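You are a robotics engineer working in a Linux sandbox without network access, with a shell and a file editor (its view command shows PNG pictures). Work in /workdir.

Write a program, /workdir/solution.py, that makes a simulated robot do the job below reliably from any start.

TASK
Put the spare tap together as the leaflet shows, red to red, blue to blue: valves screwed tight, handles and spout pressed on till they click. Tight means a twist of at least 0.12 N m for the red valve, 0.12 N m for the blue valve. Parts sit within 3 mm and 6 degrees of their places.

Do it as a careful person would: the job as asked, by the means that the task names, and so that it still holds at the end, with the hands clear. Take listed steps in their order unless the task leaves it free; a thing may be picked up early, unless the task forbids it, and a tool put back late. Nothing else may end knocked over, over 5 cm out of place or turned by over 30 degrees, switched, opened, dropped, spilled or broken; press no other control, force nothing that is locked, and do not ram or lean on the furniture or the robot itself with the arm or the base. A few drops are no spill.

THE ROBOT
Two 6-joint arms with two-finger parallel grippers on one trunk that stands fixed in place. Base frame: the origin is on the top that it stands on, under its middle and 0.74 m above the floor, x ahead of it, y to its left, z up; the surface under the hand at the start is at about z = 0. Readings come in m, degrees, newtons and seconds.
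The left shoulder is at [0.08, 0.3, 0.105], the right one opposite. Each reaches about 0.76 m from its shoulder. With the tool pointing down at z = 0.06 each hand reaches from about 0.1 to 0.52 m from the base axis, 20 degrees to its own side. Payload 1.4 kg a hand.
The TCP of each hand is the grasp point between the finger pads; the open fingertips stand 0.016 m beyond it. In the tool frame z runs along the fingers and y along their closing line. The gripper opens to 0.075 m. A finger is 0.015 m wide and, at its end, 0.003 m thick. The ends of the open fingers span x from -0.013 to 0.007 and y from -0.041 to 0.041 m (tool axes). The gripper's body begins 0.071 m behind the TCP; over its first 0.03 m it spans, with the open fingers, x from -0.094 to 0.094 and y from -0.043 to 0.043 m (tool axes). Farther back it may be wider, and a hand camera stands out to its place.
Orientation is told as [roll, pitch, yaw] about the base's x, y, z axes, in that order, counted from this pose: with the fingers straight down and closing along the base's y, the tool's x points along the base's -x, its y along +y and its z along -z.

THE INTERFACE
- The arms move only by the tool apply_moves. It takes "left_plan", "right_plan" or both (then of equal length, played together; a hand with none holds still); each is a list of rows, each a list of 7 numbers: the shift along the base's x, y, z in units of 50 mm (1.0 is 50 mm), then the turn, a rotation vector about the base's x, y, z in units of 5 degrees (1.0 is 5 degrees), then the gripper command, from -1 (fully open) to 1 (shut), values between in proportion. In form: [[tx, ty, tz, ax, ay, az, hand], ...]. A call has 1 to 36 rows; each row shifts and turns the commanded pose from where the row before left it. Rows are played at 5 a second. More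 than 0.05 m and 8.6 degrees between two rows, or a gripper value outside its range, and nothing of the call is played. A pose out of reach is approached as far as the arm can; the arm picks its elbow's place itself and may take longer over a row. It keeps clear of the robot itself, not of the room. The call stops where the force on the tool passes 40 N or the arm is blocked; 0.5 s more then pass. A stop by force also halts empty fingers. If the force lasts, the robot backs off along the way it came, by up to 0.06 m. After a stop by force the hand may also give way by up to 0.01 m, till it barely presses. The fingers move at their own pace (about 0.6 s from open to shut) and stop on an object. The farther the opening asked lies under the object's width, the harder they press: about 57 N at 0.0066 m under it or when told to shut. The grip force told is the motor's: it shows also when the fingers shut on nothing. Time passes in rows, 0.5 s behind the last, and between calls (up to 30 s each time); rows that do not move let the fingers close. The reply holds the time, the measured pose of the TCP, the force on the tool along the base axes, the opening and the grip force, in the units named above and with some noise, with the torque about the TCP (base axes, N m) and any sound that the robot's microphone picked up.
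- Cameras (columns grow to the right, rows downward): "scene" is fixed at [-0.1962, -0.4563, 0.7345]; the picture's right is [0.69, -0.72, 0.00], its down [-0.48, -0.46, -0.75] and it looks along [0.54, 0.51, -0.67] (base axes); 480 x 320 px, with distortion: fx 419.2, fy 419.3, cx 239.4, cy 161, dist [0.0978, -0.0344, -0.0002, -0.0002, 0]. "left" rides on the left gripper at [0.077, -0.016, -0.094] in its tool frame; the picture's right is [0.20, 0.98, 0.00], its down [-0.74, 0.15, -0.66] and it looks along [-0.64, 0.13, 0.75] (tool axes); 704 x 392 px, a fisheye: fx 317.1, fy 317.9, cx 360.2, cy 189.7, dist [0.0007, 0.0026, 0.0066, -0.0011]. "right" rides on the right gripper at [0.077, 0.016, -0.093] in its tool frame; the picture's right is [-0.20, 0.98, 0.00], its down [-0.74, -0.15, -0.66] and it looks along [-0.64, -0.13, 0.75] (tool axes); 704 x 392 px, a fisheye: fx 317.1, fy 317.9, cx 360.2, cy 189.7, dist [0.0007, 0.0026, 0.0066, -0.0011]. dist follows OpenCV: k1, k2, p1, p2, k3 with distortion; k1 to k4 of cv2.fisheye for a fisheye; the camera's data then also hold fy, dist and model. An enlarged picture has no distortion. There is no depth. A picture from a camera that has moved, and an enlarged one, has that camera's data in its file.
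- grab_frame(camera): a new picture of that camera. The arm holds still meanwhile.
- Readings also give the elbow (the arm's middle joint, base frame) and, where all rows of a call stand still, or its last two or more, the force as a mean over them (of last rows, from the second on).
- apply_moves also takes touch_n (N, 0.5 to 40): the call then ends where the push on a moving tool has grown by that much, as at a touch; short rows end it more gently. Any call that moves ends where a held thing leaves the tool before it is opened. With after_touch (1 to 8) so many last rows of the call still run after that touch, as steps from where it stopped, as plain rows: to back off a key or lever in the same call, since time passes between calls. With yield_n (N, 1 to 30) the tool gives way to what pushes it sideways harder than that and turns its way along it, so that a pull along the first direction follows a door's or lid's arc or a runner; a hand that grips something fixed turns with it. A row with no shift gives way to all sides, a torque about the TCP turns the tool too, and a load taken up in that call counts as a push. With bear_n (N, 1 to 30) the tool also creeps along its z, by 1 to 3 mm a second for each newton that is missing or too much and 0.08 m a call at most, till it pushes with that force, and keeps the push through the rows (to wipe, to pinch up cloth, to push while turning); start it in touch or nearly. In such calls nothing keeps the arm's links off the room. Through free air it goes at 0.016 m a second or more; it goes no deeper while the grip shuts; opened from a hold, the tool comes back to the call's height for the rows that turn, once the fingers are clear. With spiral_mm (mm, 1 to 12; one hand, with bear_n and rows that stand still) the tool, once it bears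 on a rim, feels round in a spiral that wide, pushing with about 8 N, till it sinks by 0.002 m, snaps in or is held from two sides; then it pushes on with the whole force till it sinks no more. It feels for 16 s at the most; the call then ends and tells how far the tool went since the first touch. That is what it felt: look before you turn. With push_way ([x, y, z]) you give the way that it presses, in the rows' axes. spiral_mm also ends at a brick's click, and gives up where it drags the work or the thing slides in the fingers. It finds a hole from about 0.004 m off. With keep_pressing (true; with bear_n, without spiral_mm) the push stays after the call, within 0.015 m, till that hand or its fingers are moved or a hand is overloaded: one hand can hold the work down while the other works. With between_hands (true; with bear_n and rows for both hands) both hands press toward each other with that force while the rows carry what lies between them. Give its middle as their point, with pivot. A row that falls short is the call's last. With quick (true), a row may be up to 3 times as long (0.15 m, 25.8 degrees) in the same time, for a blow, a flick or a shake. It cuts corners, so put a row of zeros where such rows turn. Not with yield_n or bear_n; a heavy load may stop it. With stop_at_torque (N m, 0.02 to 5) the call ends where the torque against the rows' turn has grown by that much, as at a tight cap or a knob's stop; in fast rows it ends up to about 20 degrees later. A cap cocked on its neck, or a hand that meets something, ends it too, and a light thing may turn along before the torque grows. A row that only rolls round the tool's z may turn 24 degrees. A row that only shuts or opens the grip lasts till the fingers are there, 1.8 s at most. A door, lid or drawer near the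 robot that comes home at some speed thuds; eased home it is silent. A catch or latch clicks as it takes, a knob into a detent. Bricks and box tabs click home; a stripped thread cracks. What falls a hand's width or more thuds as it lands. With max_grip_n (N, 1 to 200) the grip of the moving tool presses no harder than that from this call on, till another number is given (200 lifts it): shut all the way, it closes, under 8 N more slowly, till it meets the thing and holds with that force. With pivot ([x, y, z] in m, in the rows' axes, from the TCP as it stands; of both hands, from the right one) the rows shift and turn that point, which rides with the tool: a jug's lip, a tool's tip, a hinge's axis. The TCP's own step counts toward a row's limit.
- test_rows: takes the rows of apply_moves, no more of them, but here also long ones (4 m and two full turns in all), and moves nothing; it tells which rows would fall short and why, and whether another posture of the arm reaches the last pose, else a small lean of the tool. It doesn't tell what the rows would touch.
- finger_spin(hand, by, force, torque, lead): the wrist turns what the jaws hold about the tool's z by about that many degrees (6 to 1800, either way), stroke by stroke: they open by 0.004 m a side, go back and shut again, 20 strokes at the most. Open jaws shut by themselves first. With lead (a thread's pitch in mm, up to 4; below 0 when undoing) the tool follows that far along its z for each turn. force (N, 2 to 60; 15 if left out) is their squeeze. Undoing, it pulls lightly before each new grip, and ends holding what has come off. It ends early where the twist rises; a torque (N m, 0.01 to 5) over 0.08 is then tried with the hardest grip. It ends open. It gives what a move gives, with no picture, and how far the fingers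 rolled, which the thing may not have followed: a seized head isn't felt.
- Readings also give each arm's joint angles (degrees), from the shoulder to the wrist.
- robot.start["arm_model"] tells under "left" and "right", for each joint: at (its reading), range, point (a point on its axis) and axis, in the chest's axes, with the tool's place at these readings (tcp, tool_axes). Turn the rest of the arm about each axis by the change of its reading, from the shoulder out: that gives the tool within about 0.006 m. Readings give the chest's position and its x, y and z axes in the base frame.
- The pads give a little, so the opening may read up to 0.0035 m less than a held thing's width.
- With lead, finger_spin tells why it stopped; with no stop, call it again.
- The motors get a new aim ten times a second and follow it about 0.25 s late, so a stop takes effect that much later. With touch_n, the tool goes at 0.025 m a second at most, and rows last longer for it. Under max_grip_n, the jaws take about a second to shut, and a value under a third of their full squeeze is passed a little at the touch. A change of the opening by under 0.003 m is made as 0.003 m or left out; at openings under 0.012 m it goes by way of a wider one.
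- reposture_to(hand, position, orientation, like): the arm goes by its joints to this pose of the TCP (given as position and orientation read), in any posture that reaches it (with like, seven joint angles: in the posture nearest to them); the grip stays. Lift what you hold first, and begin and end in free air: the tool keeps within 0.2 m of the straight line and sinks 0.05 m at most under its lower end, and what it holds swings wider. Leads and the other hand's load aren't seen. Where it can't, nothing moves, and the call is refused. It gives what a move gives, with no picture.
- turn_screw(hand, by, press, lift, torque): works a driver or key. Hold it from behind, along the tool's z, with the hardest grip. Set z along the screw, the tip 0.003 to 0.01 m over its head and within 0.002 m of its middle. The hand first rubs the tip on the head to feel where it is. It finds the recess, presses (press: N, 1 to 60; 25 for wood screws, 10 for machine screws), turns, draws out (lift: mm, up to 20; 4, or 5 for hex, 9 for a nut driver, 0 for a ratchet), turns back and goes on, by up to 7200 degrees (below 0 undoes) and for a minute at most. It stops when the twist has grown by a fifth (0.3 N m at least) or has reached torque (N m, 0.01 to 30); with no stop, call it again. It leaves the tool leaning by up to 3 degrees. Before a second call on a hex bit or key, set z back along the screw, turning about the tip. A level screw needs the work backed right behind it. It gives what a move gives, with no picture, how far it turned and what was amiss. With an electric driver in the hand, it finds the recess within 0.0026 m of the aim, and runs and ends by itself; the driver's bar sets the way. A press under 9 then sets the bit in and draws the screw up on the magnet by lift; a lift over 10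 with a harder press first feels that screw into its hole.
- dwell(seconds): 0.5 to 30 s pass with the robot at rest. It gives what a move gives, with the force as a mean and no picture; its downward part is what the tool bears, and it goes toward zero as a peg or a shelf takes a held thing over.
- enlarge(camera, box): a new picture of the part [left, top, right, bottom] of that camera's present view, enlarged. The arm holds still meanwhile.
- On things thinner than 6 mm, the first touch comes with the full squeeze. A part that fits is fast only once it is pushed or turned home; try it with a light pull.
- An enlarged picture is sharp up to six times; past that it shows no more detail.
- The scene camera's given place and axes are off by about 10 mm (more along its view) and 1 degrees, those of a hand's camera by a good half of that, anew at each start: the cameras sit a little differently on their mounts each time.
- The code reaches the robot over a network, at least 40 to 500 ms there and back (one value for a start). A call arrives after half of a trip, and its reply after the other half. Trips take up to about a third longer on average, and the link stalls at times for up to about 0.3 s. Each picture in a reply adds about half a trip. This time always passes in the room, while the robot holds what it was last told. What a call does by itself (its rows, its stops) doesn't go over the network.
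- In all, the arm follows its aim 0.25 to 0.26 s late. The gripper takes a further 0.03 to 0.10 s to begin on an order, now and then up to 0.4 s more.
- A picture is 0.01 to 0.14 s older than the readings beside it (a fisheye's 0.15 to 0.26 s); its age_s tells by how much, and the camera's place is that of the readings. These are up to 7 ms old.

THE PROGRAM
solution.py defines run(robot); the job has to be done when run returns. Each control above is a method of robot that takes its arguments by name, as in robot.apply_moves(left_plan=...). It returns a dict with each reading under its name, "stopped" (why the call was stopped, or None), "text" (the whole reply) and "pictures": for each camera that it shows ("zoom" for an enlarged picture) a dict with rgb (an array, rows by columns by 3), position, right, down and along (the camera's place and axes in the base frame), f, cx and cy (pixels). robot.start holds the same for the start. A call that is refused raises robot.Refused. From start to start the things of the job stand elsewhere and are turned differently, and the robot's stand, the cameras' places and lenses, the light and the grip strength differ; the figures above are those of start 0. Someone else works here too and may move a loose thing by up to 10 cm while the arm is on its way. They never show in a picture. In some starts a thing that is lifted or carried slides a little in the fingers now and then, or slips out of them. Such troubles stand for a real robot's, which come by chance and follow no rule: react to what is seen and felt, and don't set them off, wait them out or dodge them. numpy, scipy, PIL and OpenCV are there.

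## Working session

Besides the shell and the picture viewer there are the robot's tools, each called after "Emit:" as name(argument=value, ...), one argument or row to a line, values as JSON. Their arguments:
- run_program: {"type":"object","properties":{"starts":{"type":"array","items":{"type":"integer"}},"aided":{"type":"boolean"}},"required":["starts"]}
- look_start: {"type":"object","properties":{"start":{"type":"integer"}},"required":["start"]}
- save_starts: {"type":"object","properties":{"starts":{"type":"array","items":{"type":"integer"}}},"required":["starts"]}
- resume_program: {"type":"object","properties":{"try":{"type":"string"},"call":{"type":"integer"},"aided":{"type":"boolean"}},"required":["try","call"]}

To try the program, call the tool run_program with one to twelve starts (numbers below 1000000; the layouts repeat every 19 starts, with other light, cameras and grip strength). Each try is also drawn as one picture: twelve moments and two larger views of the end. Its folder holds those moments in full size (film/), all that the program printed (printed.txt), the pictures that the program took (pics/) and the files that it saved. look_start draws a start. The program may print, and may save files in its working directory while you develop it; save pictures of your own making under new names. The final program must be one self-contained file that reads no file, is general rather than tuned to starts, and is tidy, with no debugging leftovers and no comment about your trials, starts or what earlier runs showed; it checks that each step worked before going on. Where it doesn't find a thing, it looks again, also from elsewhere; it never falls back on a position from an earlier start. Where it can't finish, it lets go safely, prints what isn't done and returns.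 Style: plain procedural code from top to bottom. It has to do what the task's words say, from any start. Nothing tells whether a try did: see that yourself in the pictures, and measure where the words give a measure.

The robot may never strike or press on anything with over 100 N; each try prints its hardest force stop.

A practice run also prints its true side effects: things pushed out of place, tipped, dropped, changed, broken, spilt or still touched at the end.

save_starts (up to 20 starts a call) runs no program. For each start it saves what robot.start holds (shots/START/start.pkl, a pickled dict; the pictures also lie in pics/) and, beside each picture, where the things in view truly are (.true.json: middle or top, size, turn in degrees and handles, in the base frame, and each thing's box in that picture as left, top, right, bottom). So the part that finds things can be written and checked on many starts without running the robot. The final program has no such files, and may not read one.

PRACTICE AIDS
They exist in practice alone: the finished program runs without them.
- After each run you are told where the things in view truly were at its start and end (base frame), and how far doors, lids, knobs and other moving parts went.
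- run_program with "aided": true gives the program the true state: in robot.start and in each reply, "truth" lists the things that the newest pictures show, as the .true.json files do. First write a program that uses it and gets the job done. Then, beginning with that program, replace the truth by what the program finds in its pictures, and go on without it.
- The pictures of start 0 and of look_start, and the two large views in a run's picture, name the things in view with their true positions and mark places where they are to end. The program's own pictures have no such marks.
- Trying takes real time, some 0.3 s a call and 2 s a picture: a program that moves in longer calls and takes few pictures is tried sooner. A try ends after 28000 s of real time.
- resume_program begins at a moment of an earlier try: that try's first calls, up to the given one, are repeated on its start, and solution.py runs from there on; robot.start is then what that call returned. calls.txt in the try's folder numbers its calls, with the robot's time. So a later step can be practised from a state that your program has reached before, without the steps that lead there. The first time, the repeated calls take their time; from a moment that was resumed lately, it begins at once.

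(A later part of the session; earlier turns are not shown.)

```bash
cd /workdir && cat src/g_plan.py src/h_act.py
```

```text
# ---------------------------------------------------------------- the parts, and how to hold them

FINGER_OUTLINE = np.array([(7, 0, -25), (7, 0, 0), (6, 0, 16), (-6, 0, 17), (-14, 0, 0), (-34, 0, -25)]) * MM


def leaning(lean, turn=0.0):
    """A tool that points down a part's axis and closes along its y, then leans about y."""
    return about(1, lean * DEG) @ DOWN @ about(2, turn * DEG)


def finger_rim(R):
    t = np.linspace(0, 1, 20)[:, None]
    return np.vstack([a + t * (b - a) for a, b in zip(FINGER_OUTLINE[:-1], FINGER_OUTLINE[1:])]) @ R.T


def grasp_list(rows):
    """Tool frames in a part's frame, with the opening to come with, the width held, a drawback, and whether it can seat the part."""
    return dict(zip(("tool", "opening", "width", "cost", "seats"), map(np.array, zip(*rows))))


def some(grasps, which):
    return {key: column[which] for key, column in grasps.items()}


def tips_height(tool, opening):
    return apply(tool, [(x, y, 0.0167) for x in (-0.006, 0.006) for y in (-opening / 2 - 0.002, opening / 2 + 0.002)])[:, 2].min()


def valve_grasps():
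    """On the hexagon, or else, to get a valve out of a corner, on its thread, on its stem or end to end."""
    rows, lying = [], on_its_side(0, 0, 0)
    holds = ((0.0203, 1, 0.022, 0.0), (0.0152, -1, 0.019, 0.2), (0.0385, 1, 0.007, 0.4), (0.049, 1, 0.007, 0.6))
    for (edge, way, width, drawback), lean, turn, roll, spare in product(
            holds, (-45, -50, -55, -60, -65, -70, -80, -90, -100, -110, -120, -130), (0, 180), (0, -12, 12, -24, 24), (2, 4, 7, 11)):
        R, opening = leaning(lean, turn), width + 2 * spare * MM
        rim = finger_rim(R)
        for depth in np.arange(0.0095, 0.003, -0.001):
            x = depth - rim[:, 0].max()
            tool = flat(0, 0, roll * DEG) @ frame([x, 0, edge - way * (way * rim[np.abs(rim[:, 0] + x) < 0.012, 2]).min()], R)
            if tips_height(lying @ tool, opening) > 0.0015:
                cost = drawback + abs(roll) / 50 + 2 / spare - 0.18 + (0.0095 - depth) * 60
                rows.append((tool, opening, width, cost, drawback == 0 and lean > -85 and abs(roll) < 20))
                break
    for lean, turn, shift in product((0, -12, 12, -24, 24), (0, 180), (0, -0.003, 0.003)):
        tool = flat(0, shift, 90 * DEG) @ upright_grasp(lean, 1.5, 9) @ flat(0, 0, turn * DEG)
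        rows.append((inv(lying) @ tool, 0.074, 0.062, 0.5 + abs(shift) * 80, False))
    return grasp_list(rows)


def upright_grasp(lean, lowest, middle):
    """From above, the fingertips down to one height and the pads centred on the axis at another."""
    R = leaning(lean)
    rim = finger_rim(R)
    z = lowest * MM - rim[:, 2].min()
    level = rim[np.abs(rim[:, 2] + z - middle * MM) < 0.001, 0]
    return frame([-(level.min() + level.max()) / 2, 0, z], R)


def upright_grasps(turn, lowest, middle, width, openings):
    return grasp_list((flat(0, 0, turn * DEG) @ upright_grasp(lean, lowest, middle), opening, width,
                       (lean / 35) ** 2 + 0.3 * k, abs(lean) < 45)
                      for lean in range(-60, 61, 10) for k, opening in enumerate(openings))


def spout_grasps():
    """On the rising tube, so that a push goes straight down the spigot, with the camera beside the bow, where it sees the collar."""
    grasps = grasp_list((frame([0, 0, z * MM], about(2, side * turn * DEG) @ leaning(lean)) @ frame([0.004, 0, -0.003]),
                         0.046, 0.018, ((lean - 15) / 30) ** 2 + abs(z - 55) / 100, True)
                        for z, lean, turn, side in product((35, 50, 65, 80), (0, 10, 20, 25, 30, 40), range(70, 151, 10), (-1, 1)))
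    balls = np.vstack([hand_balls(hand, 0.046) for hand in HANDS])
    X = apply(np.stack([backed(grasps["tool"], d) for d in (0, 0.02, 0.04)], 1), balls[:, :3])
    room = room_to(part_blocks("spout", np.eye(4)), X, balls[:, 3]).min(1)
    return some({**grasps, "cost": grasps["cost"] + np.maximum(1 - room / 0.008, 0)}, room > 0.003)


def backed(T, distance):
    return T @ frame([0, 0, -distance])


def turns(step):
    return flat(0, 0, np.arange(0, 360, step) * DEG)


def balls_of(points):
    return np.array(points, float) * MM


def part_blocks(kind, T):
    if kind == "valve":
        return [drum(T, 9.5, 0, 16), drum(T, 13.5, 16, 19), drum(T, 11.5, 19, 37), drum(T, 3.5, 37, 62)]
    if kind == "shroud":
        return [drum(T, 19.5, 0, 27)]
    if kind == "handle":
        return [drum(T, 11.8, 0, 27)] + [rod(*apply(T, np.array([(x, y, 19), (-x, -y, 19)]) * MM), 0.005) for x, y in ((24, 0), (0, 24))]
    line = apply(T, SPOUT_LINE)
    return [rod(a, b, 0.01) for a, b in zip(line[:-1], line[1:])]


SPOUT_LINE = np.array([(0, 0, 0)] + [(50 - 50 * np.cos(a), 0, 83 + 50 * np.sin(a))
                                     for a in np.linspace(0, np.pi, 7)] + [(100, 0, 74)]) * MM
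THREAD, PITCH = 0.006, 0.002
KINDS = {
    "valve": {
        "model": VALVE, "rolls": (0, 20, 40), "grasps": valve_grasps(), "seat": 0.06, "way_in": 0.03, "mouths": (0.016,),
        "pick_turns": turns(360), "seat_turns": turns(10),
        "balls": balls_of([(0, 0, 8, 9), (0, 0, 18, 13), (0, 0, 28, 11), (0, 0, 45, 4), (0, 0, 58, 4)])},
    "shroud": {
        "model": SHROUD, "rolls": (0,), "grasps": upright_grasps(0, 4, 9, 0.038, (0.066, 0.052)), "seat": 0.076, "way_in": 0.052, "mouths": (0.046, 0.021),
        "pick_turns": turns(15), "seat_turns": turns(15),
        "balls": balls_of([(x, y, z, 8) for x, y in ((12, 0), (-12, 0), (0, 12), (0, -12)) for z in (7, 20)])},
    "handle": {
        "model": HANDLE, "rolls": (0,), "grasps": upright_grasps(45, 11, 19, 0.026, (0.056, 0.044)), "seat": 0.1065, "way_in": 0.026, "mouths": (0.0155,),
        "pick_turns": turns(90), "seat_turns": turns(90),
        "balls": balls_of([(0, 0, 10, 11)] + [(x, y, 19, 6) for x, y in ((23, 0), (-23, 0), (0, 23), (0, -23))])},
    "spout": {
        "model": SPOUT, "rolls": (0,), "grasps": spout_grasps(), "seat": 0.082, "way_in": 0.032, "mouths": (0.023,),
        "pick_turns": turns(360), "seat_turns": turns(360),
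        "balls": np.vstack([np.c_[np.linspace(a, b, 3 + 3 * (a[2] == 0)), [0.011] * (3 + 3 * (a[2] == 0))] for a, b in zip(SPOUT_LINE[:-1], SPOUT_LINE[1:])]
                           + [balls_of([(0, 0, -14, 7)])])},
}


def kind_of(name):
    return name.split()[-1]


def post(tap, name):
    """The foot of the post on which a part belongs, turned as the part has to be."""
    return tap @ {"red": flat(0, 0.078), "blue": flat(0, -0.078), "spout": flat(0, 0, np.pi)}[name.split()[0]]


def seat(tap, name):
    return post(tap, name) @ frame([0, 0, KINDS[kind_of(name)]["seat"]])


def scenery(job, without=None):
    """Everything on the table, but for one part."""
    tap = job["tap"]
    blocks = fixtures(job) + [drum(tap, 16, 0, 82), rod(*apply(tap, [(0, -0.07, 0.045), (0, 0.07, 0.045)]), 0.01)]
    blocks += [drum(post(tap, colour), radius, 0, top) for colour in COLOURS for radius, top in ((20, 76), (27, 30))]
    blocks += [drum(np.eye(4), 50, 0, 70), drum(np.eye(4), 25, 0, 900), block(flat(0.78, 0), (0.1, 2, 2))]
    blocks += [block(job["things"]["leaflet"] @ frame([0.075, 0, 0.132], about(1, 30 * DEG)) @ frame([0.05, 0, 0]), (0.052, 0.212, 0.155))]
    for name, T in job["parts"].items():
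        if name != without:
            blocks += part_blocks(kind_of(name), T)
    return blocks


def other_hand(hand):
    return HANDS[hand == "left"]


def mirrored(hand, degrees):
    """A posture that is given for the right arm."""
    return np.array(degrees) * DEG * ([1] * 6 if hand == "right" else [-1, 1, 1, 1, -1, -1])


PARKED = (-58, -38, 103, 82, 24, 111)


def obstacles(job, hand, without=None, other_posture=None):
    """What one arm has to keep clear of: the scenery and the other arm, parked unless its posture is given."""
    other = other_hand(hand)
    shoulder, elbow, wrist, tool = chain(other, mirrored(other, PARKED) if other_posture is None else other_posture)
    return scenery(job, without) + [
        rod(shoulder * [1, 1, 0], shoulder, 0.06), rod(shoulder, elbow, 0.055), rod(elbow, wrist, 0.055),
        rod(wrist, tool[:3, 3], 0.07), rod(*apply(tool, [(-0.07, 0, -0.09), (0.085, 0, -0.1)]), 0.055)]


def ease(arm, tools, gaps, blocks):
    """How well a hand gets through each sequence of tool frames: up to 2, and -9 where it doesn't."""
    q = motor_posture(arm, tools)
    room = joint_room(q).min(-1)
    ok = (room > 1 * DEG) & (np.abs(np.diff(q, axis=-2)).max((-1, -2), initial=0) < 40 * DEG)
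    score, gaps = np.full(room.shape, -9.0), np.broadcast_to(gaps, room.shape)
    for gap in np.unique(gaps[ok]):
        these = ok & (gaps == gap)
        clear = np.concatenate([clearance(arm, chunk, hand_balls(arm["hand"], gap), blocks, True).min(-1)
                                for chunk in np.array_split(q[these], these.sum() // 200 + 1)])
        roomy = 1.5 * np.sqrt(np.clip(clear / 0.01, 0, 1)) + 0.5 * np.minimum(room[these] / (8 * DEG), 1)
        score[these] = np.where(clear > 0, roomy, -9)
    return score


STAND_OFF, LIFT = 0.04, 0.03


def pick_ease(arm, grasps, poses, blocks):
    """For each pose of a part on the table and each grasp: how well it can be taken or put down."""
    tools = poses[:, None] @ grasps["tool"]
    ways = np.stack([backed(tools, STAND_OFF), backed(tools, 0.018), tools, raised(tools, LIFT - 0.004)], -3)
    return ease(arm, ways, grasps["opening"], blocks)


def seat_ease(arm, kind, grasps, poses, blocks):
    way_in = KINDS[kind]["way_in"]
    tools = raised(poses[:, None] @ grasps["tool"], THREAD * (kind == "valve"))
    down = np.stack([raised(tools, way_in), raised(tools, way_in / 2), tools], -3)
    away = np.stack([tools, backed(tools, 0.015), backed(tools, 0.03)], -3)
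    return np.minimum(ease(arm, down, grasps["width"], blocks), ease(arm, away, grasps["width"] + 0.016, blocks) + 0.3)


def best_transfer(arm, grasps, starts, ends, blocks, end_ease):
    """The best grasp, with the poses of the part at which it begins and ends."""
    pick = pick_ease(arm, grasps, starts, blocks)
    shortlist = np.argsort(grasps["cost"] - pick.max(0))[:250]
    shortlist = shortlist[pick.max(0)[shortlist] > -9]
    if not len(shortlist) or not len(ends):
        return {"score": -9}
    pick, grasps = pick[:, None, shortlist], some(grasps, shortlist)
    put = end_ease(grasps)
    score = 0.6 * np.minimum(pick, put) + 0.2 * (pick + put) - grasps["cost"]
    i, j, g = np.unravel_index(score.argmax(), score.shape)
    return {**some(grasps, g), "score": score.max(), "hand": arm["hand"], "start": starts[i], "end": ends[j]}


def plan_seating(job, name, seats):
    """The best hand and grasp to bring a part from where it is to one of these poses on the tap."""
    kind, plans = kind_of(name), []
    for arm in job["arms"].values():
        blocks = obstacles(job, arm["hand"], name)
        plans.append(best_transfer(arm, seating_grasps(kind), job["parts"][name] @ KINDS[kind]["pick_turns"], seats, blocks,
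                                   lambda grasps: seat_ease(arm, kind, grasps, seats, blocks)))
    return {**max(plans, key=lambda plan: plan["score"]), "to_seat": True}


def seating_grasps(kind):
    grasps = some(KINDS[kind]["grasps"], KINDS[kind]["grasps"]["seats"])
    return {**grasps, "cost": grasps["cost"] + (kind == "valve") * np.abs(grasps["tool"][:, 2, 2] + 0.55)}


def plan_relay(job, name, seats):
    """The best hand and grasp to bring a part to a free spot from which it can be seated."""
    kind, spots, plans, onward = kind_of(name), free_spots(job, name), [], []
    blocks = {hand: obstacles(job, hand, name) for hand in HANDS}
    for hand, arm in job["arms"].items():
        grasps = some(seating_grasps(kind), np.argsort(seating_grasps(kind)["cost"])[:400 // len(seats)])
        onward.append((np.minimum(pick_ease(arm, grasps, spots, blocks[hand]), seat_ease(arm, kind, grasps, seats, blocks[hand]).max(0))
                       - grasps["cost"]).max(1))
    onward = np.max(onward, 0)
    spots = spots[onward > max(onward.max() - 0.4, 0)]
    spots = spots[::len(spots) // 40 + 1]
    for hand, arm in job["arms"].items():
        plans.append(best_transfer(arm, KINDS[kind]["grasps"], job["parts"][name] @ KINDS[kind]["pick_turns"], spots, blocks[hand],
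                                   lambda grasps: pick_ease(arm, grasps, spots, blocks[hand])))
    plan = max(plans, key=lambda plan: plan["score"])
    return {**plan, "score": plan["score"] - 0.5, "to_seat": False}


def plan_transfer(job, name):
    """Chooses hand and grasp to bring a part to its seat or, where none does that well, to a better spot first."""
    seats = seat(job["tap"], name) @ KINDS[kind_of(name)]["seat_turns"]
    plan = plan_seating(job, name, seats)
    if plan["score"] < 0.8:
        plan = max(plan, plan_relay(job, name, seats), key=lambda plan: plan["score"])
    if plan["score"] < -3:
        raise Trouble(f"no hand can get at the {name}")
    return plan


def free_spots(job, name):
    """Poses in which a part can be put down on open table; for the spout, turned otherwise in its holder."""
    if name == "spout":
        spots = job["parts"][name] @ flat(0, 0, np.outer((-1, 1), np.arange(0, 101, 10)) * DEG)
        free = room_to(scenery(job, name), apply(spots, SPOUT_LINE[3:]), 0.014) > 0.008
        free[:, 0] = True
        return spots[np.minimum.accumulate(free, 1)]
    x, y = (v.ravel() for v in np.meshgrid(np.arange(0.12, 0.45, 0.04), np.arange(-0.48, 0.49, 0.04)))
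    blocks = scenery(job, name) + [drum(frame(arm_base(hand)), 70, 0, 100) for hand in HANDS]
    room = room_to(blocks, np.c_[x, y, 0 * x + 0.015][:, None], 0.0)
    free = (room > 0.055) & (np.abs(y - job["tap"][1, 3]) < 0.42)
    x, y, yaw = np.broadcast_arrays(x[free, None], y[free, None], np.arange(0, 360, 30) * DEG)
    return (on_its_side if kind_of(name) == "valve" else flat)(x.ravel(), y.ravel(), yaw.ravel())


SPARE_TURN = 30 * DEG


def plan_strokes(job, name):
    """Chooses a hand, its grasp on a valve in its post at the start of a stroke, the stroke's angle and a way to come by."""
    yaws, plans = np.arange(360, 0, -10) * DEG, []
    place = seat(job["tap"], name)
    for arm, lean in product(job["arms"].values(), (0, -15, 15, -30, 30)):
        blocks = obstacles(job, arm["hand"], name)
        grasps = flat(0, 0, yaws) @ upright_grasp(lean, 21.5, 28)
        turning = ease(arm, np.stack([place @ grasps, raised(place, THREAD) @ grasps], 1), 0.04, blocks)
        for way in np.array([(0, 0, -50), (-35, 0, -10), (35, 0, -10)]) * MM:
            tools = np.stack([raised(place, THREAD) @ grasps @ frame(way * t) for t in (1, 0.5)], 1)
            coming = ease(arm, tools, 0.05, blocks)
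            for span in (120, 60):
                worst = np.min([np.roll(turning, -k) for k in range(span // 10 + 4)] + [coming], 0)
                score = worst + span / 200 - abs(lean) / 60 - 0.03 * np.abs(motor_posture(arm, place @ grasps)[:, 5] + span * DEG / 2)
                k = score.argmax()
                plans.append({"score": score[k], "hand": arm["hand"], "tool": grasps[k], "span": span * DEG, "way": way})
    plan = max(plans, key=lambda plan: plan["score"])
    if plan["score"] < -3:
        raise Trouble(f"no hand has room to turn the {name}")
    return plan


def as_held(arm):
    return grasp_list([(inv(arm["held"]), arm["gap"] + 0.016, arm["gap"], 0.0, True)])


def handiest(arm, poses, score):
    """Of the poses of a held part with a good score, one that is near the arm's present posture."""
    if not len(poses) or score.max() < -3:
        raise Trouble(f"the {arm['load']} can't be put there as it is held")
    return poses[np.argmax(score - 0.1 * np.abs(motor_posture(arm, poses @ inv(arm["held"])) - arm["q"]).max(1))]
# ---------------------------------------------------------------- moving

def read_pose(reply, hand):
    R = Rotation.from_euler("xyz", reply[hand + "_orientation"], degrees=True).as_matrix()
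    return frame(reply[hand + "_position"], R @ DOWN)


def new_job(robot):
    job = {"robot": robot, "arms": {}, "things": {}, "parts": {}, "on_tap": set(), "clicked": set()}
    for hand in HANDS:
        tool = read_pose(robot.start, hand)
        job["arms"][hand] = {"hand": hand, "errors": USUAL_ERRORS, "sightings": [], "q": inverse(hand, tool), "slack": np.zeros(6),
                             "mount": inv(tool) @ camera_of(robot.start["pictures"][hand])["T"], "opening": OPEN, "load": None}
    note_readings(job, robot.start)
    return job


def note_readings(job, reply):
    for hand, arm in job["arms"].items():
        q = inverse(hand, read_pose(reply, hand))
        arm["slack"] = np.clip(arm["slack"] + (q - arm["q"]) / max(arm["errors"][10], 0.1 * DEG), -1, 1)
        arm.update(q=q, gap=reply[hand + "_finger_gap"], force=np.array(reply[hand + "_wrist_force"]))


def call(job, control, **arguments):
    try:
        reply = getattr(job["robot"], control)(**arguments)
    except job["robot"].Refused as refusal:
        raise Trouble(f"{control} was refused: {refusal}")
    if "left_position" in reply:
        note_readings(job, reply)
    return reply


def tool_of(arm):
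    return true_tool(arm["hand"], arm["errors"], arm["q"], arm["slack"])


def play(job, paths, pace=1.0, rest=0, **options):
    """Leads the arms through close sequences of postures; pace is a share of the top speed."""
    plans = {}
    for hand, path in paths.items():
        arm = job["arms"][hand]
        plans[hand] = rows_through(forward(hand, np.vstack([arm["q"], path])), 1 - 2 * arm["opening"] / OPEN, 0.045 * pace, 8.2 * DEG * pace)
    count = max(map(len, plans.values())) + rest
    for first in range(0, count, 36):
        rows = {hand + "_plan": (plan + [[0.0] * 6 + plan[-1][6:]] * (count - len(plan)))[first:first + 36] for hand, plan in plans.items()}
        reply = call(job, "apply_moves", **rows, **options)
        if reply["stopped"]:
            return reply
    for hand, path in paths.items():
        arm = job["arms"][hand]
        for left_to_go in arm["q"] - path:
            arm["slack"] = np.where(np.abs(left_to_go) > 1.5 * DEG, np.sign(left_to_go), arm["slack"])
    return reply


def follow(job, arm, tools, pace, rest=0, **options):
    """Leads a hand through a close sequence of true tool frames, the first being where it is."""
    q = motor_posture(arm, tools)
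    slack = np.clip(arm["slack"] + (q[1:] - q[0]) / (0.05 * DEG), -1, 1)
    return play(job, {arm["hand"]: q[1:] + arm["errors"][10] * slack}, pace, rest, **options)


def glide(job, arm, T, pace=0.4, rest=0, **options):
    """Moves a hand straight to where it is truly at T."""
    start = tool_of(arm)
    t = np.linspace(0, 1, int(apart(start, T) / 0.004 + norm(untwist(inv(start) @ T)[3:]) / (2 * DEG)) + 2)[:, None]
    R = rot(t * rvec(T[:3, :3] @ start[:3, :3].T)) @ start[:3, :3]
    return follow(job, arm, frame(start[:3, 3] + t * (T[:3, 3] - start[:3, 3]), R), pace, rest, **options)


def press(job, arm, force, rows, **options):
    """Lets a hand creep straight down till it pushes with that force."""
    ends = forward(arm["hand"], motor_posture(arm, np.array([tool_of(arm), raised(tool_of(arm), -0.01)])))
    way = [float(v) for v in unit(ends[1, :3, 3] - ends[0, :3, 3])]
    still = [[0.0] * 6 + [1 - 2 * arm["opening"] / OPEN]] * rows
    return call(job, "apply_moves", **{arm["hand"] + "_plan": still}, bear_n=force, push_way=way, **options)


def settle_at(job, arm, T, within=0.0007):
    """Glides to T, and again while the readings show that the hand has stopped short."""
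    for _ in range(4):
        if glide(job, arm, T, rest=2)["stopped"]:
            raise Trouble(f"the {arm['hand']} hand met something")
        if apart(tool_of(arm), T) < within:
            break


def set_opening(job, arm, opening, **options):
    arm["opening"] = min(opening, OPEN)
    return call(job, "apply_moves", **{arm["hand"] + "_plan": [[0.0] * 6 + [1 - 2 * arm["opening"] / OPEN]] * 2}, **options)


def load_balls(arm):
    if arm["load"] is None:
        return hand_balls(arm["hand"], max(arm["gap"], arm["opening"]))
    balls = KINDS[kind_of(arm["load"])]["balls"]
    return hand_balls(arm["hand"], arm["gap"], np.c_[apply(arm["held"], balls[:, :3]), balls[:, 3]])


def travel(job, arm, q):
    """Takes an arm round all known obstacles to a posture."""
    for _ in range(2):
        blocks = obstacles(job, arm["hand"], arm["load"], job["arms"][other_hand(arm["hand"])]["q"])
        corners = find_path(arm, arm["q"], q, load_balls(arm), blocks)
        path = np.vstack([between(a, b, 2 * DEG)[1:] for a, b in zip(corners[:-1], corners[1:])])
        reply = play(job, {arm["hand"]: path}, 0.8, 3)
        if reply["stopped"]:
            raise Trouble(f"the {arm['hand']} arm was stopped on its way: {reply['stopped']}")
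        if np.abs(arm["q"] - q).max() < 4 * DEG:
            return
    raise Trouble(f"the {arm['hand']} arm didn't get where it should")


def make_way(job, hand):
    """Parks the other arm, and gives this one."""
    other = job["arms"][other_hand(hand)]
    if np.abs(other["q"] - mirrored(other["hand"], PARKED)).max() > 6 * DEG:
        travel(job, other, mirrored(other["hand"], PARKED))
    return job["arms"][hand]


# ---------------------------------------------------------------- looking

def look(job, arm):
    reply = call(job, "grab_frame", camera=arm["hand"])
    cam = prepare(camera_of(reply["pictures"][arm["hand"]]))
    cam.update({key: arm[key] for key in ("hand", "q", "slack", "gap")})
    aim_camera(job, cam)
    if "tap" in job:
        mark_taken(job, cam)
    return cam


def look_closer(job, cam, model, T):
    """An enlarged picture of a shape that is in the hand camera's present view."""
    uv = project(cam, apply(T, outline(model, apply(inv(T), cam["T"][:3, 3]), 0.004)[0]))
    size = min(np.ptp(uv, axis=0).max() + 50, 300)
    corner = np.clip((uv.min(0) + uv.max(0) - size) / 2, 0, np.array(cam["hidden"].shape[::-1]) - size)
    reply = call(job, "enlarge", camera=cam["hand"], box=[int(v) for v in np.r_[corner, corner + size]])
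    zoom = camera_of(reply["pictures"]["zoom"])
    zoom = {**zoom, "rgb": cv2.resize(zoom["rgb"], None, fx=0.75, fy=0.75, interpolation=cv2.INTER_AREA),
            "f": zoom["f"] * 0.75, "c": (zoom["c"] + 0.5) * 0.75 - 0.5}
    zoom = prepare(zoom, cam["cast"])
    zoom.update({key: cam[key] for key in ("hand", "q", "slack", "gap")})
    return aim_camera(job, zoom)


def screened(job, cam, without):
    """A picture that knows which things other than one may hide what lies behind them."""
    solids = placed(TAP, job["tap"]) if without != "tap" else []
    if "holder" in job["things"] and without != "holder":
        solids = solids + placed(HOLDER[:1], job["things"]["holder"])
    arm = job["arms"][cam["hand"]]
    for name, T in job["parts"].items():
        if name != without:
            solids = solids + placed(KINDS[kind_of(name)]["model"], cam["tool"] @ arm["held"] if name == arm["load"] else T)
    return {**cam, "screen": solids}


def refit(cam, model, T, axes, spread, reach, first=(0, 0, 0)):
    """Fits a shape that is near T; spread (mm, degrees) tells how it may have moved along and about the axes."""
    local = inv(axes) @ T
    model, spread = placed(model, local), np.array(spread) * np.repeat([MM, DEG], 3)
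    fitted, quality, H = fit([cam], model, slide(cam, model, shifted(axes, first), reach)[1], spread, prior=axes)
    return fitted @ local, quality, H


def sight_tap(job, cam):
    """The tap's pose in this picture, or None; a good sighting also improves the arm's calibration."""
    view = screened(job, cam, "tap")
    if len(edges_in(view, TAP, job["tap"])[0]) < 150:
        return None
    T, quality, H = refit(view, TAP, job["tap"], job["tap"], (10, 10, 10, 2, 2, 2), 24)
    show(view, TAP, T, quality, job["tap"], job["tap"])
    if quality < 0.45:
        return None
    note_sighting(job, cam, T, H)
    seen = inv(cam["T"]) @ T
    calibrate(job)
    return aim_camera(job, cam)["T"] @ seen


def viewpoint(job, arm, point, distance=0.2, unlike=()):
    """The best posture in which a hand's camera looks at a point, from another side than those in unlike, and its merit."""
    tilt, heading, roll = (v.ravel() * DEG for v in np.meshgrid((5, 15, 25, 35, 45), range(0, 360, 30), range(0, 360, 20)))
    R = about(2, heading) @ about(1, np.pi - tilt) @ about(2, roll)
    tools = frame(point - distance * R[..., 2], R @ about(0, -8 * DEG)) @ inv(arm["mount"])
    blocks = obstacles(job, arm["hand"])
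    q = motor_posture(arm, tools)
    ok = joint_room(q) > 3 * DEG
    if not ok.any():
        return None, -9
    q, way, tilt = q[ok], -R[ok, :, 2], tilt[ok]
    room = clearance(arm, q, hand_balls(arm["hand"], OPEN), blocks)
    sight = room_to(blocks, point + way[:, None] * np.arange(0.06, distance, 0.01)[:, None], 0.0)
    merit = np.minimum(room / 0.03, 1) + np.minimum(sight / 0.03, 1) - tilt - 0.1 * np.abs(q - arm["q"]).max(1) - 9 * (room < 0.015)
    for eye in unlike:
        merit -= 2 * np.maximum(1 - angle_between(way, eye - point) / (35 * DEG), 0)
    return q[merit.argmax()], merit.max()
```

```bash
cd /workdir && cat src/i_steps.py
```

```text
# ---------------------------------------------------------------- measuring a part

COLOURED = {"valve": np.vstack([r * about(2, np.arange(0, 360, 20) * DEG)[..., 0] + [0, 0, z]
                                for r, z in ((0.0093, 0.0033), (0.005, 0), (0.0065, 0.0373))]),
            "handle": 0.004 * about(2, np.arange(0, 360, 30) * DEG)[..., 0] + [0, 0, 0.026]}


def has_its_colour(cam, name, T):
    """False where the coloured places of a part are in sight and have another colour."""
    kind = kind_of(name)
    if kind not in COLOURED:
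        return True
    X = COLOURED[kind][in_sight(KINDS[kind]["model"], COLOURED[kind], apply(inv(T), cam["T"][:3, 3]))]
    uv = project(cam, apply(T, X))
    uv = uv[shows(cam, uv)]
    return len(uv) < 5 or sample(tint(cam, name.split()[0]), uv).mean() > 0.25


def match(job, cam, name, T, axes, spread, reach, rolls=(0,)):
    """The pose of a part that is near T in a picture, and the share of its edges that were found."""
    model, view = KINDS[kind_of(name)]["model"], screened(job, cam, name)
    sight = unit(axes[:3, 3] - cam["T"][:3, 3])
    tries = []
    for depths in ((0, -4, 4), (-2, 2, -7, 7)):
        tries += [refit(view, model, T @ flat(0, 0, turn * DEG), axes, spread, reach, sight * depth * MM) for turn in rolls for depth in depths]
        fitted, quality, _ = max(tries, key=lambda found: found[1])
        if quality > 0.5 or quality < 0.2:
            break
    show(view, model, fitted, quality, T, axes)
    return fitted, quality * has_its_colour(cam, name, fitted)


def measure(job, cam, name, T, axes, spread, reach):
    """The pose of a part that is near T, from a picture and an enlargement of it, or None if it isn't there."""
    kind = kind_of(name)
    fitted, quality = match(job, cam, name, T, axes, spread, reach, KINDS[kind]["rolls"])
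    if quality < SURE:
        return None
    zoom = look_closer(job, cam, KINDS[kind]["model"], fitted)
    fitted, quality = match(job, zoom, name, fitted, fitted @ inv(T) @ axes, np.array(spread) * 0.6, 16)
    if quality < SURE:
        return None
    if kind in ("valve", "shroud"):
        return frame(fitted[:3, 3], swing(T[:3, 2], fitted[:3, 2]) @ T[:3, :3])
    return fitted


SURE = 0.33
LEEWAY = {"valve": (3, 4, 4, 8, 4, 12), "shroud": (4, 4, 3, 1, 1, 8), "handle": (4, 4, 3, 1, 1, 8), "spout": (4, 4, 3, 1.5, 1.5, 8)}


def measure_loose(job, cam, name, T, unsure=1.0):
    """Notes where a part is if it is near T, and tells whether it is."""
    kind = kind_of(name)
    T = measure(job, cam, name, T, T @ MIDDLES[kind], np.array(LEEWAY[kind]) * unsure, 24)
    if T is not None:
        job["parts"][name] = T
    return T is not None


def measure_held(job, arm, cam):
    name, T = arm["load"], cam["tool"] @ arm["held"]
    y, z = cam["tool"][:3, 1], T[:3, 2]
    x = unit(np.cross(y, z)) if abs(y @ z) < 0.7 else T[:3, 0]
    axes = frame(cam["tool"][:3, 3], np.c_[x, np.cross(z, x), z])
    if kind_of(name) == "handle":
        T = frame(T[:3, 3], axes[:3, :3] @ about(2, -45 * DEG))
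    T = measure(job, cam, name, T, axes, (4, 1.5, 4, 2, 8, 12), 24) if arm["gap"] > 0.003 else None
    if T is None:
        raise Trouble(f"the {name} isn't in the hand as it should be")
    arm["held"] = inv(cam["tool"]) @ T


# ---------------------------------------------------------------- keeping track of the parts

SURVEY = ((6, -12, 100, 79, -42, -77), (-5, -14, 90, 72, 45, 105), (22, -30, 100, 80, 35, 110), (-20, -35, 98, 82, 35, 108), PARKED)


def survey(job):
    """Lifts both hands, looks the table over, and finds the tap and everything round it."""
    arms, cams = job["arms"].values(), []
    starts = {arm["hand"]: forward(arm["hand"], arm["q"]) for arm in arms}
    lifted = {hand: np.array([raised(T, 0.02), frame(T[:3, 3] * [1, 1, 0] + [-0.01, 0, 0.27], about(1, -33 * DEG) @ DOWN)])
              for hand, T in starts.items()}
    play(job, {hand: inverse(hand, T) for hand, T in lifted.items()})
    cams = look_round(job, SURVEY)
    for arm in arms:
        arm["mount"] = camera_mount(arm["hand"], [{**cam, "T": arm["mount"], "hidden": cam["blind"]} for cam in cams if cam["hand"] == arm["hand"]])
    find_tap(job, [aim_camera(job, cam) for cam in cams])
    job["things"]["leaflet"] = find_leaflet(cams)
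    for cam in cams:
        mark_taken(job, cam)
    note_holder(job, cams)
    kit = find_board(job, cams, FILTER_BLOCK)
    if kit is not None:
        job["things"]["kit"] = flat(*kit[:2, 3], wrap(yaw_of(kit), np.pi))
    for kind in FINDERS:
        for found in agreed(job, cams, kind):
            names = [f"{colour} {kind}" for colour in COLOURS if found["colour"] in (colour, None)]
            names = [name for name in names if name not in job["parts"]]
            if names:
                job["parts"][names[0]] = found["T"]


def look_round(job, postures):
    """Pictures of both hands' cameras from postures high over the table."""
    arms, cams = job["arms"].values(), []
    for posture in postures:
        play(job, {arm["hand"]: between(arm["q"], mirrored(arm["hand"], posture), 2 * DEG)[1:] for arm in arms}, rest=1)
        cams += [look(job, arm) for arm in arms]
    return cams


def note_holder(job, cams):
    """Finds the holder anew, and the spout in it."""
    before = job["things"].pop("holder", None)
    holder = find_board(job, cams, HOLDER)
    if holder is not None and "spout" not in job["on_tap"]:
        job["parts"]["spout"] = find_spout(cams, holder)[0]
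    if holder is not None or before is not None:
        job["things"]["holder"] = before if holder is None else holder


def leads(job, cams, name):
    """Poses at which the pictures suggest that a part may be, the likeliest first."""
    kind = kind_of(name)
    if kind == "spout":
        note_holder(job, cams)
        return [job["parts"][name]] if name in job["parts"] else []
    others = [T for other, T in job["parts"].items() if other != name and kind_of(other) == kind]
    return [found["T"] for found in agreed(job, cams, kind)
            if found["colour"] in (name.split()[0], None) and all(apart(found["T"], T) > 0.025 for T in others)][:3]


def plainly_in_view(job, cam, name, model, T):
    return apart(cam["T"], T) < 0.35 and len(edges_in(screened(job, cam, name), model, T)[0]) > 0.8 * len(
        edges_in({**cam, "hidden": np.zeros_like(cam["hidden"])}, model, T)[0]) and in_view(cam, model, T) > 0.6


def check_neighbours(job, cam, but):
    """Follows the holder and the other loose parts in a picture, which may have been moved."""
    holder = job["things"].get("holder")
    if holder is not None and plainly_in_view(job, cam, "holder", HOLDER, holder):
        T, quality, _ = refit(screened(job, cam, "holder"), HOLDER, holder, holder, (6, 6, 3, 1, 1, 3), 20)
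        show(screened(job, cam, "holder"), HOLDER, T, quality, holder, holder)
        if quality < 0.45:
            note_holder(job, [cam])
        else:
            job["things"]["holder"] = on_table(T)
    for name, T in list(job["parts"].items()):
        kind = kind_of(name)
        if name != but and name not in job["on_tap"] and plainly_in_view(job, cam, name, KINDS[kind]["model"], T):
            for lead in lazily(T, lambda: leads(job, [cam], name)):
                fitted, quality = match(job, cam, name, lead, lead @ MIDDLES[kind], LEEWAY[kind], 16)
                if quality > SURE:
                    job["parts"][name] = shifted(lead, ((fitted - lead) @ MIDDLES[kind])[:3, 3] * [1, 1, 0]) if kind != "spout" else fitted
                    break


def lazily(first, rest):
    yield first
    yield from rest()


def hover(job, point, distance, unlike=()):
    """A picture of a point from close by, taken by the hand that sees it better."""
    views = {hand: viewpoint(job, job["arms"][hand], point, distance, unlike) for hand in HANDS}
    hand = max(HANDS, key=lambda hand: views[hand][1])
    if views[hand][1] < -4:
        raise Trouble("no camera gets near enough")
    arm = make_way(job, hand)
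    arm["opening"] = OPEN
    travel(job, arm, views[hand][0])
    cam = look(job, arm)
    sight_tap(job, cam)
    return cam


def locate(job, name):
    """Finds a part from close by: where it was last seen, near there, or wherever a new survey shows it."""
    kind = kind_of(name)
    distance = 0.28 if kind == "spout" else 0.2
    places, rounds = [job["parts"][name]] if name in job["parts"] else [], [SURVEY, OUTSKIRTS]
    for _ in range(8):
        while rounds and not places:
            for hand in HANDS:
                make_way(job, hand)
            places = leads(job, look_round(job, rounds.pop(0)), name)
        if not places:
            break
        T = places.pop(0)
        cam = hover(job, (T @ MIDDLES[kind])[:3, 3], distance)
        for lead in lazily(T, lambda: leads(job, [cam], name)):
            if apart(lead @ MIDDLES[kind], T @ MIDDLES[kind]) > 0.06:
                places.append(lead)
            elif measure_loose(job, cam, name, lead, 1.5):
                check_neighbours(job, cam, name)
                return
    raise Trouble(f"the {name} is nowhere to be seen")


OUTSKIRTS = ((-57, -9, 80, 62, 17, 115), (-110, -40, 112, 82, 45, 90), PARKED)


# ---------------------------------------------------------------- taking a part and putting it down

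def grip(job, name, plan):
    """Comes up to a part, looking at it on the way, and shuts the fingers on it."""
    arm = make_way(job, plan["hand"])
    grasp = inv(job["parts"][name]) @ plan["start"] @ plan["tool"]
    set_opening(job, arm, plan["opening"])
    travel(job, arm, motor_posture(arm, backed(job["parts"][name] @ grasp, STAND_OFF)))
    for distance in (0.018, 0.0):
        if not measure_loose(job, look(job, arm), name, job["parts"][name]):
            raise Trouble(f"the {name} isn't where it was")
        settle_at(job, arm, backed(job["parts"][name] @ grasp, distance))
    set_opening(job, arm, 0.0, max_grip_n=200)
    dbg("gap", arm["gap"], plan["width"], arm["force"])
    if abs(arm["gap"] - plan["width"]) > 0.0065:
        set_opening(job, arm, plan["opening"])
        glide(job, arm, backed(tool_of(arm), STAND_OFF))
        raise Trouble(f"the fingers missed the {name}")
    arm.update(load=name, held=inv(plan["tool"]))
    return arm


def lift(job, arm, height):
    glide(job, arm, raised(tool_of(arm), height), 0.3, 2)
    measure_held(job, arm, look(job, arm))


def let_go(job, arm, pose):
    job["parts"][arm["load"]], arm["load"] = pose, None
    set_opening(job, arm, arm["gap"] + 0.016)
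    glide(job, arm, backed(tool_of(arm), 0.035), 0.3, 2)


def put_down(job, arm, pose):
    spigot = 0.023 * (arm["load"] == "spout")
    travel(job, arm, motor_posture(arm, raised(pose, 0.035) @ inv(arm["held"])))
    measure_held(job, arm, look(job, arm))
    settle_at(job, arm, raised(pose, spigot + 0.007) @ inv(arm["held"]), 0.002)
    press(job, arm, 2, 16 if spigot else 9)
    if spigot and height_over(arm, pose) > 0.012:
        press(job, arm, 4, 10, spiral_mm=6)
    dbg("put down", untwist(inv(pose) @ tool_of(arm) @ arm["held"]) * SC)
    let_go(job, arm, pose)


def turn_in_holder(job, arm, pose):
    spout = tool_of(arm) @ arm["held"]
    turned = spout @ flat(0, 0, np.linspace(0, wrap(yaw_of(pose) - yaw_of(spout)), 30))
    follow(job, arm, turned @ inv(arm["held"]), 0.5, 1)
    let_go(job, arm, turned[-1])


# ---------------------------------------------------------------- putting a part on the tap

def tap_in(job, cam):
    tap = sight_tap(job, cam)
    if tap is None:
        raise Trouble("the tap can't be made out")
    return tap


def line_up(job, arm, place, height):
    """Brings the held part to a height over its place on the tap, and gives that place as the hand's camera sees it."""
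    for _ in range(6):
        cam = look(job, arm)
        seen = tap_in(job, cam) @ place
        measure_held(job, arm, cam)
        miss = untwist(inv(raised(seen, height)) @ tool_of(arm) @ arm["held"])
        dbg("miss", miss * SC)
        if norm(miss[:2]) < 0.0009 and abs(miss[2]) < 0.002 and norm(miss[3:]) < 2 * DEG:
            return seen
        if norm(miss[:2]) > 0.003 and miss[2] < 0.004:
            settle_at(job, arm, raised(seen, height + 0.006) @ inv(arm["held"]), 0.002)
        settle_at(job, arm, raised(seen, height) @ inv(arm["held"]))
    if norm(miss[:2]) > 0.002 or norm(miss[3:]) > 4 * DEG:
        raise Trouble(f"the {arm['load']} can't be lined up with its place")
    return seen


def height_over(arm, place):
    dbg("   at", untwist(inv(place) @ tool_of(arm) @ arm["held"]) * SC)
    return (inv(place) @ tool_of(arm) @ arm["held"])[2, 3]


def clicks(job, arm, name, forces):
    """Presses down harder and harder till the part is heard to click home."""
    for force in forces:
        text = press(job, arm, force, 16)["text"]
        if any(sound in line for line in text.splitlines() if "heard" in line for sound in ("snap", "click")):
            job["clicked"].add(name)
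            return True
    return False


def sinks(job, arm, seen):
    """Lets the held part down onto its place, feeling for the way in if need be, and tells whether it has gone in."""
    rim = KINDS[kind_of(arm["load"])]["mouths"][-1] - 0.005
    press(job, arm, 4, 16)
    if height_over(arm, seen) > rim:
        press(job, arm, 8, 10, spiral_mm=4)
    if arm["gap"] < 0.003:
        raise Trouble(f"the {arm['load']} has slipped from the fingers")
    return height_over(arm, seen) < rim


def finish_seating(job, arm, place):
    name = arm["load"]
    if kind_of(name) in ("handle", "spout"):
        clicks(job, arm, name, (14, 20, 25))
        height_over(arm, job["tap"] @ place)
    job["on_tap"].add(name)
    let_go(job, arm, raised(job["tap"] @ place, THREAD * (kind_of(name) == "valve")))


def put_on(job, arm):
    name = arm["load"]
    kind = kind_of(name)
    for _ in range(3):
        seats = seat(job["tap"], name) @ KINDS[kind]["seat_turns"]
        pose = handiest(arm, seats, seat_ease(arm, kind, as_held(arm), seats, obstacles(job, arm["hand"], name))[:, 0])
        place = inv(job["tap"]) @ pose
        travel(job, arm, motor_posture(arm, raised(pose, KINDS[kind]["way_in"] + 0.004) @ inv(arm["held"])))
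        for mouth in KINDS[kind]["mouths"]:
            seen = line_up(job, arm, place, mouth + 0.0035)
        mark(job, "lined_" + name.replace(" ", "_"), hand=arm["hand"], seen=seen, place=place)
        if sinks(job, arm, seen):
            return finish_seating(job, arm, place)
        lift(job, arm, KINDS[kind]["way_in"] + 0.004 - height_over(arm, seen))
    raise Trouble(f"the {name} doesn't go onto its place")


def seat_again(job, name):
    """Takes hold of a part that sits amiss on its place, sets it straight and presses it home."""
    seats = seat(job["tap"], name) @ KINDS[kind_of(name)]["seat_turns"]
    plan = plan_seating(job, name, seats[:1])
    if plan["score"] < -3:
        raise Trouble(f"no hand can get at the {name}")
    arm = grip(job, name, plan)
    cam = look(job, arm)
    tap = tap_in(job, cam)
    measure_held(job, arm, cam)
    seats = tap @ inv(job["tap"]) @ seats
    seen = min(seats, key=lambda T: abs(yaw_of(inv(T) @ tool_of(arm) @ arm["held"])))
    glide(job, arm, raised(seen, height_over(arm, seen)) @ inv(arm["held"]), 0.3, 2)
    sinks(job, arm, seen)
    finish_seating(job, arm, inv(tap) @ seen)


def off_its_seat(job, cam, name):
    """How far a part on the tap is from its seat: shift and turn in the seat's axes."""
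    tap, seats = tap_in(job, cam), seat(job["tap"], name) @ KINDS[kind_of(name)]["seat_turns"]
    place = tap @ inv(job["tap"]) @ min(seats, key=lambda T: abs(yaw_of(inv(T) @ job["parts"][name])))
    for height in (0, 0.008):
        T = measure(job, cam, name, raised(place, height), raised(place, height), (2, 2, 4, 2, 2, 12), 12)
        if T is not None:
            dbg("seat", name, untwist(inv(place) @ T) * SC)
            job["parts"][name] = job["tap"] @ inv(tap) @ T
            return untwist(inv(place) @ T)
    job["on_tap"].discard(name)
    raise Trouble(f"the {name} isn't on the tap")


TIGHT = 0.35


def screw_tight(job, name):
    """Turns a valve down stroke by stroke with a light grip, then with a hard one till the wrist bears the twist."""
    plan = plan_strokes(job, name)
    dbg({k: v for k, v in plan.items() if k != "tool"}, plan["tool"][:3, 2])
    arm = make_way(job, plan["hand"])
    tap, left, twist_borne = job["tap"], THREAD, 0.0

    def tool(turn, height):
        return seat(tap, name) @ flat(0, 0, -np.asarray(turn), height) @ plan["tool"]

    def turned():
        return wrap(-yaw_of(inv(seat(tap, name)) @ tool_of(arm) @ inv(plan["tool"])) - 1.0) + 1.0

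    def roll(to, sink, pace, **options):
        return follow(job, arm, tool(np.linspace(turned(), to, 40), np.linspace(left, left - sink, 40)), pace, **options)

    set_opening(job, arm, 0.05)
    travel(job, arm, motor_posture(arm, tool(0, left) @ frame(plan["way"])))
    for _ in range(2):
        cam = look(job, arm)
        tap = tap_in(job, cam)
        settle_at(job, arm, tool(0, left), 0.001)
    for _ in range(int(1.7 * THREAD / PITCH * 2 * np.pi / plan["span"])):
        set_opening(job, arm, 0.0, max_grip_n=18)
        if not 0.018 < arm["gap"] < 0.03:
            break
        reply = roll(plan["span"], 0.001, 1.0, stop_at_torque=0.12)
        left = max(left - PITCH * turned() / (2 * np.pi), 0)
        dbg("stroke", arm["gap"], round(turned() / DEG), round(left / MM, 1), arm["force"])
        if reply["stopped"]:
            set_opening(job, arm, 0.0, max_grip_n=200)
            while twist_borne < TIGHT and turned() < plan["span"] + SPARE_TURN - 5 * DEG:
                twist_borne = roll(turned() + 3 * DEG, 0, 0.5, rest=2)[arm["hand"] + "_torque"][2]
                dbg("twist", twist_borne, arm["gap"], round(turned() / DEG), arm["force"])
        set_opening(job, arm, 0.04)
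        roll(0, 0, 1.0)
        if twist_borne >= TIGHT:
            break
        settle_at(job, arm, tool(0, left), 0.0015)
    set_opening(job, arm, 0.05)
    glide(job, arm, tool(0, THREAD) @ frame(plan["way"]), 0.3, 2)
    off = off_its_seat(job, look(job, arm), name)
    job["parts"][name] = seat(job["tap"], name)
    if twist_borne < TIGHT or off[2] > 0.0025:
        raise Trouble(f"the {name} isn't tight yet")


def sits_right(job, name):
    kind = kind_of(name)
    cam = hover(job, (job["parts"][name] @ MIDDLES[kind])[:3, 3], 0.28 if kind == "spout" else 0.18)
    off = off_its_seat(job, cam, name)
    return (kind == "shroud" or name in job["clicked"]) and np.abs(off[:3]).max() < 0.003 and np.abs(off[3:]).max() < 4.5 * DEG


# ---------------------------------------------------------------- the job

def free_hands(job):
    """After trouble: puts down what a hand still holds, and opens the fingers."""
    for arm in job["arms"].values():
        if arm["load"] is not None and arm["gap"] < 0.003:
            name, arm["load"] = arm["load"], None
            job["parts"][name] = shifted(job["parts"][name], (tool_of(arm) - job["parts"][name])[:3, 3] * [1, 1, 0])
        if arm["load"] is not None:
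            spots = free_spots(job, arm["load"])
            put_down(job, arm, handiest(arm, spots, pick_ease(arm, as_held(arm), spots, obstacles(job, arm["hand"], arm["load"]))[:, 0]))


def bring(job, name):
    """Brings a part onto the tap, by way of other spots if it has to."""
    for _ in range(3):
        locate(job, name)
        plan = plan_transfer(job, name)
        dbg(name, {k: v for k, v in plan.items() if np.ndim(v) == 0}, plan["tool"][2, :3], plan["end"][:3, 3])
        arm = grip(job, name, plan)
        if name == "spout" and not plan["to_seat"]:
            turn_in_holder(job, arm, plan["end"])
            continue
        lift(job, arm, LIFT)
        if plan["to_seat"]:
            return put_on(job, arm)
        put_down(job, arm, plan["end"])
    raise Trouble(f"no spot suits the {name}")


def fit_part(job, name):
    """Tries till a part is on the tap as it should be, and tells whether it is."""
    for _ in range(8):
        try:
            free_hands(job)
            if name not in job["on_tap"]:
                bring(job, name)
            mark(job, "on_" + name.replace(" ", "_"))
            if kind_of(name) == "valve":
                screw_tight(job, name)
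                return True
            if sits_right(job, name):
                return True
            print(f"{name}: it doesn't sit right yet")
            seat_again(job, name)
        except Trouble as trouble:
            print(f"{name}: {trouble}")
    return False


ORDER = [f"{colour} {kind}" for kind in ("valve", "shroud", "handle") for colour in COLOURS] + ["spout"]
```

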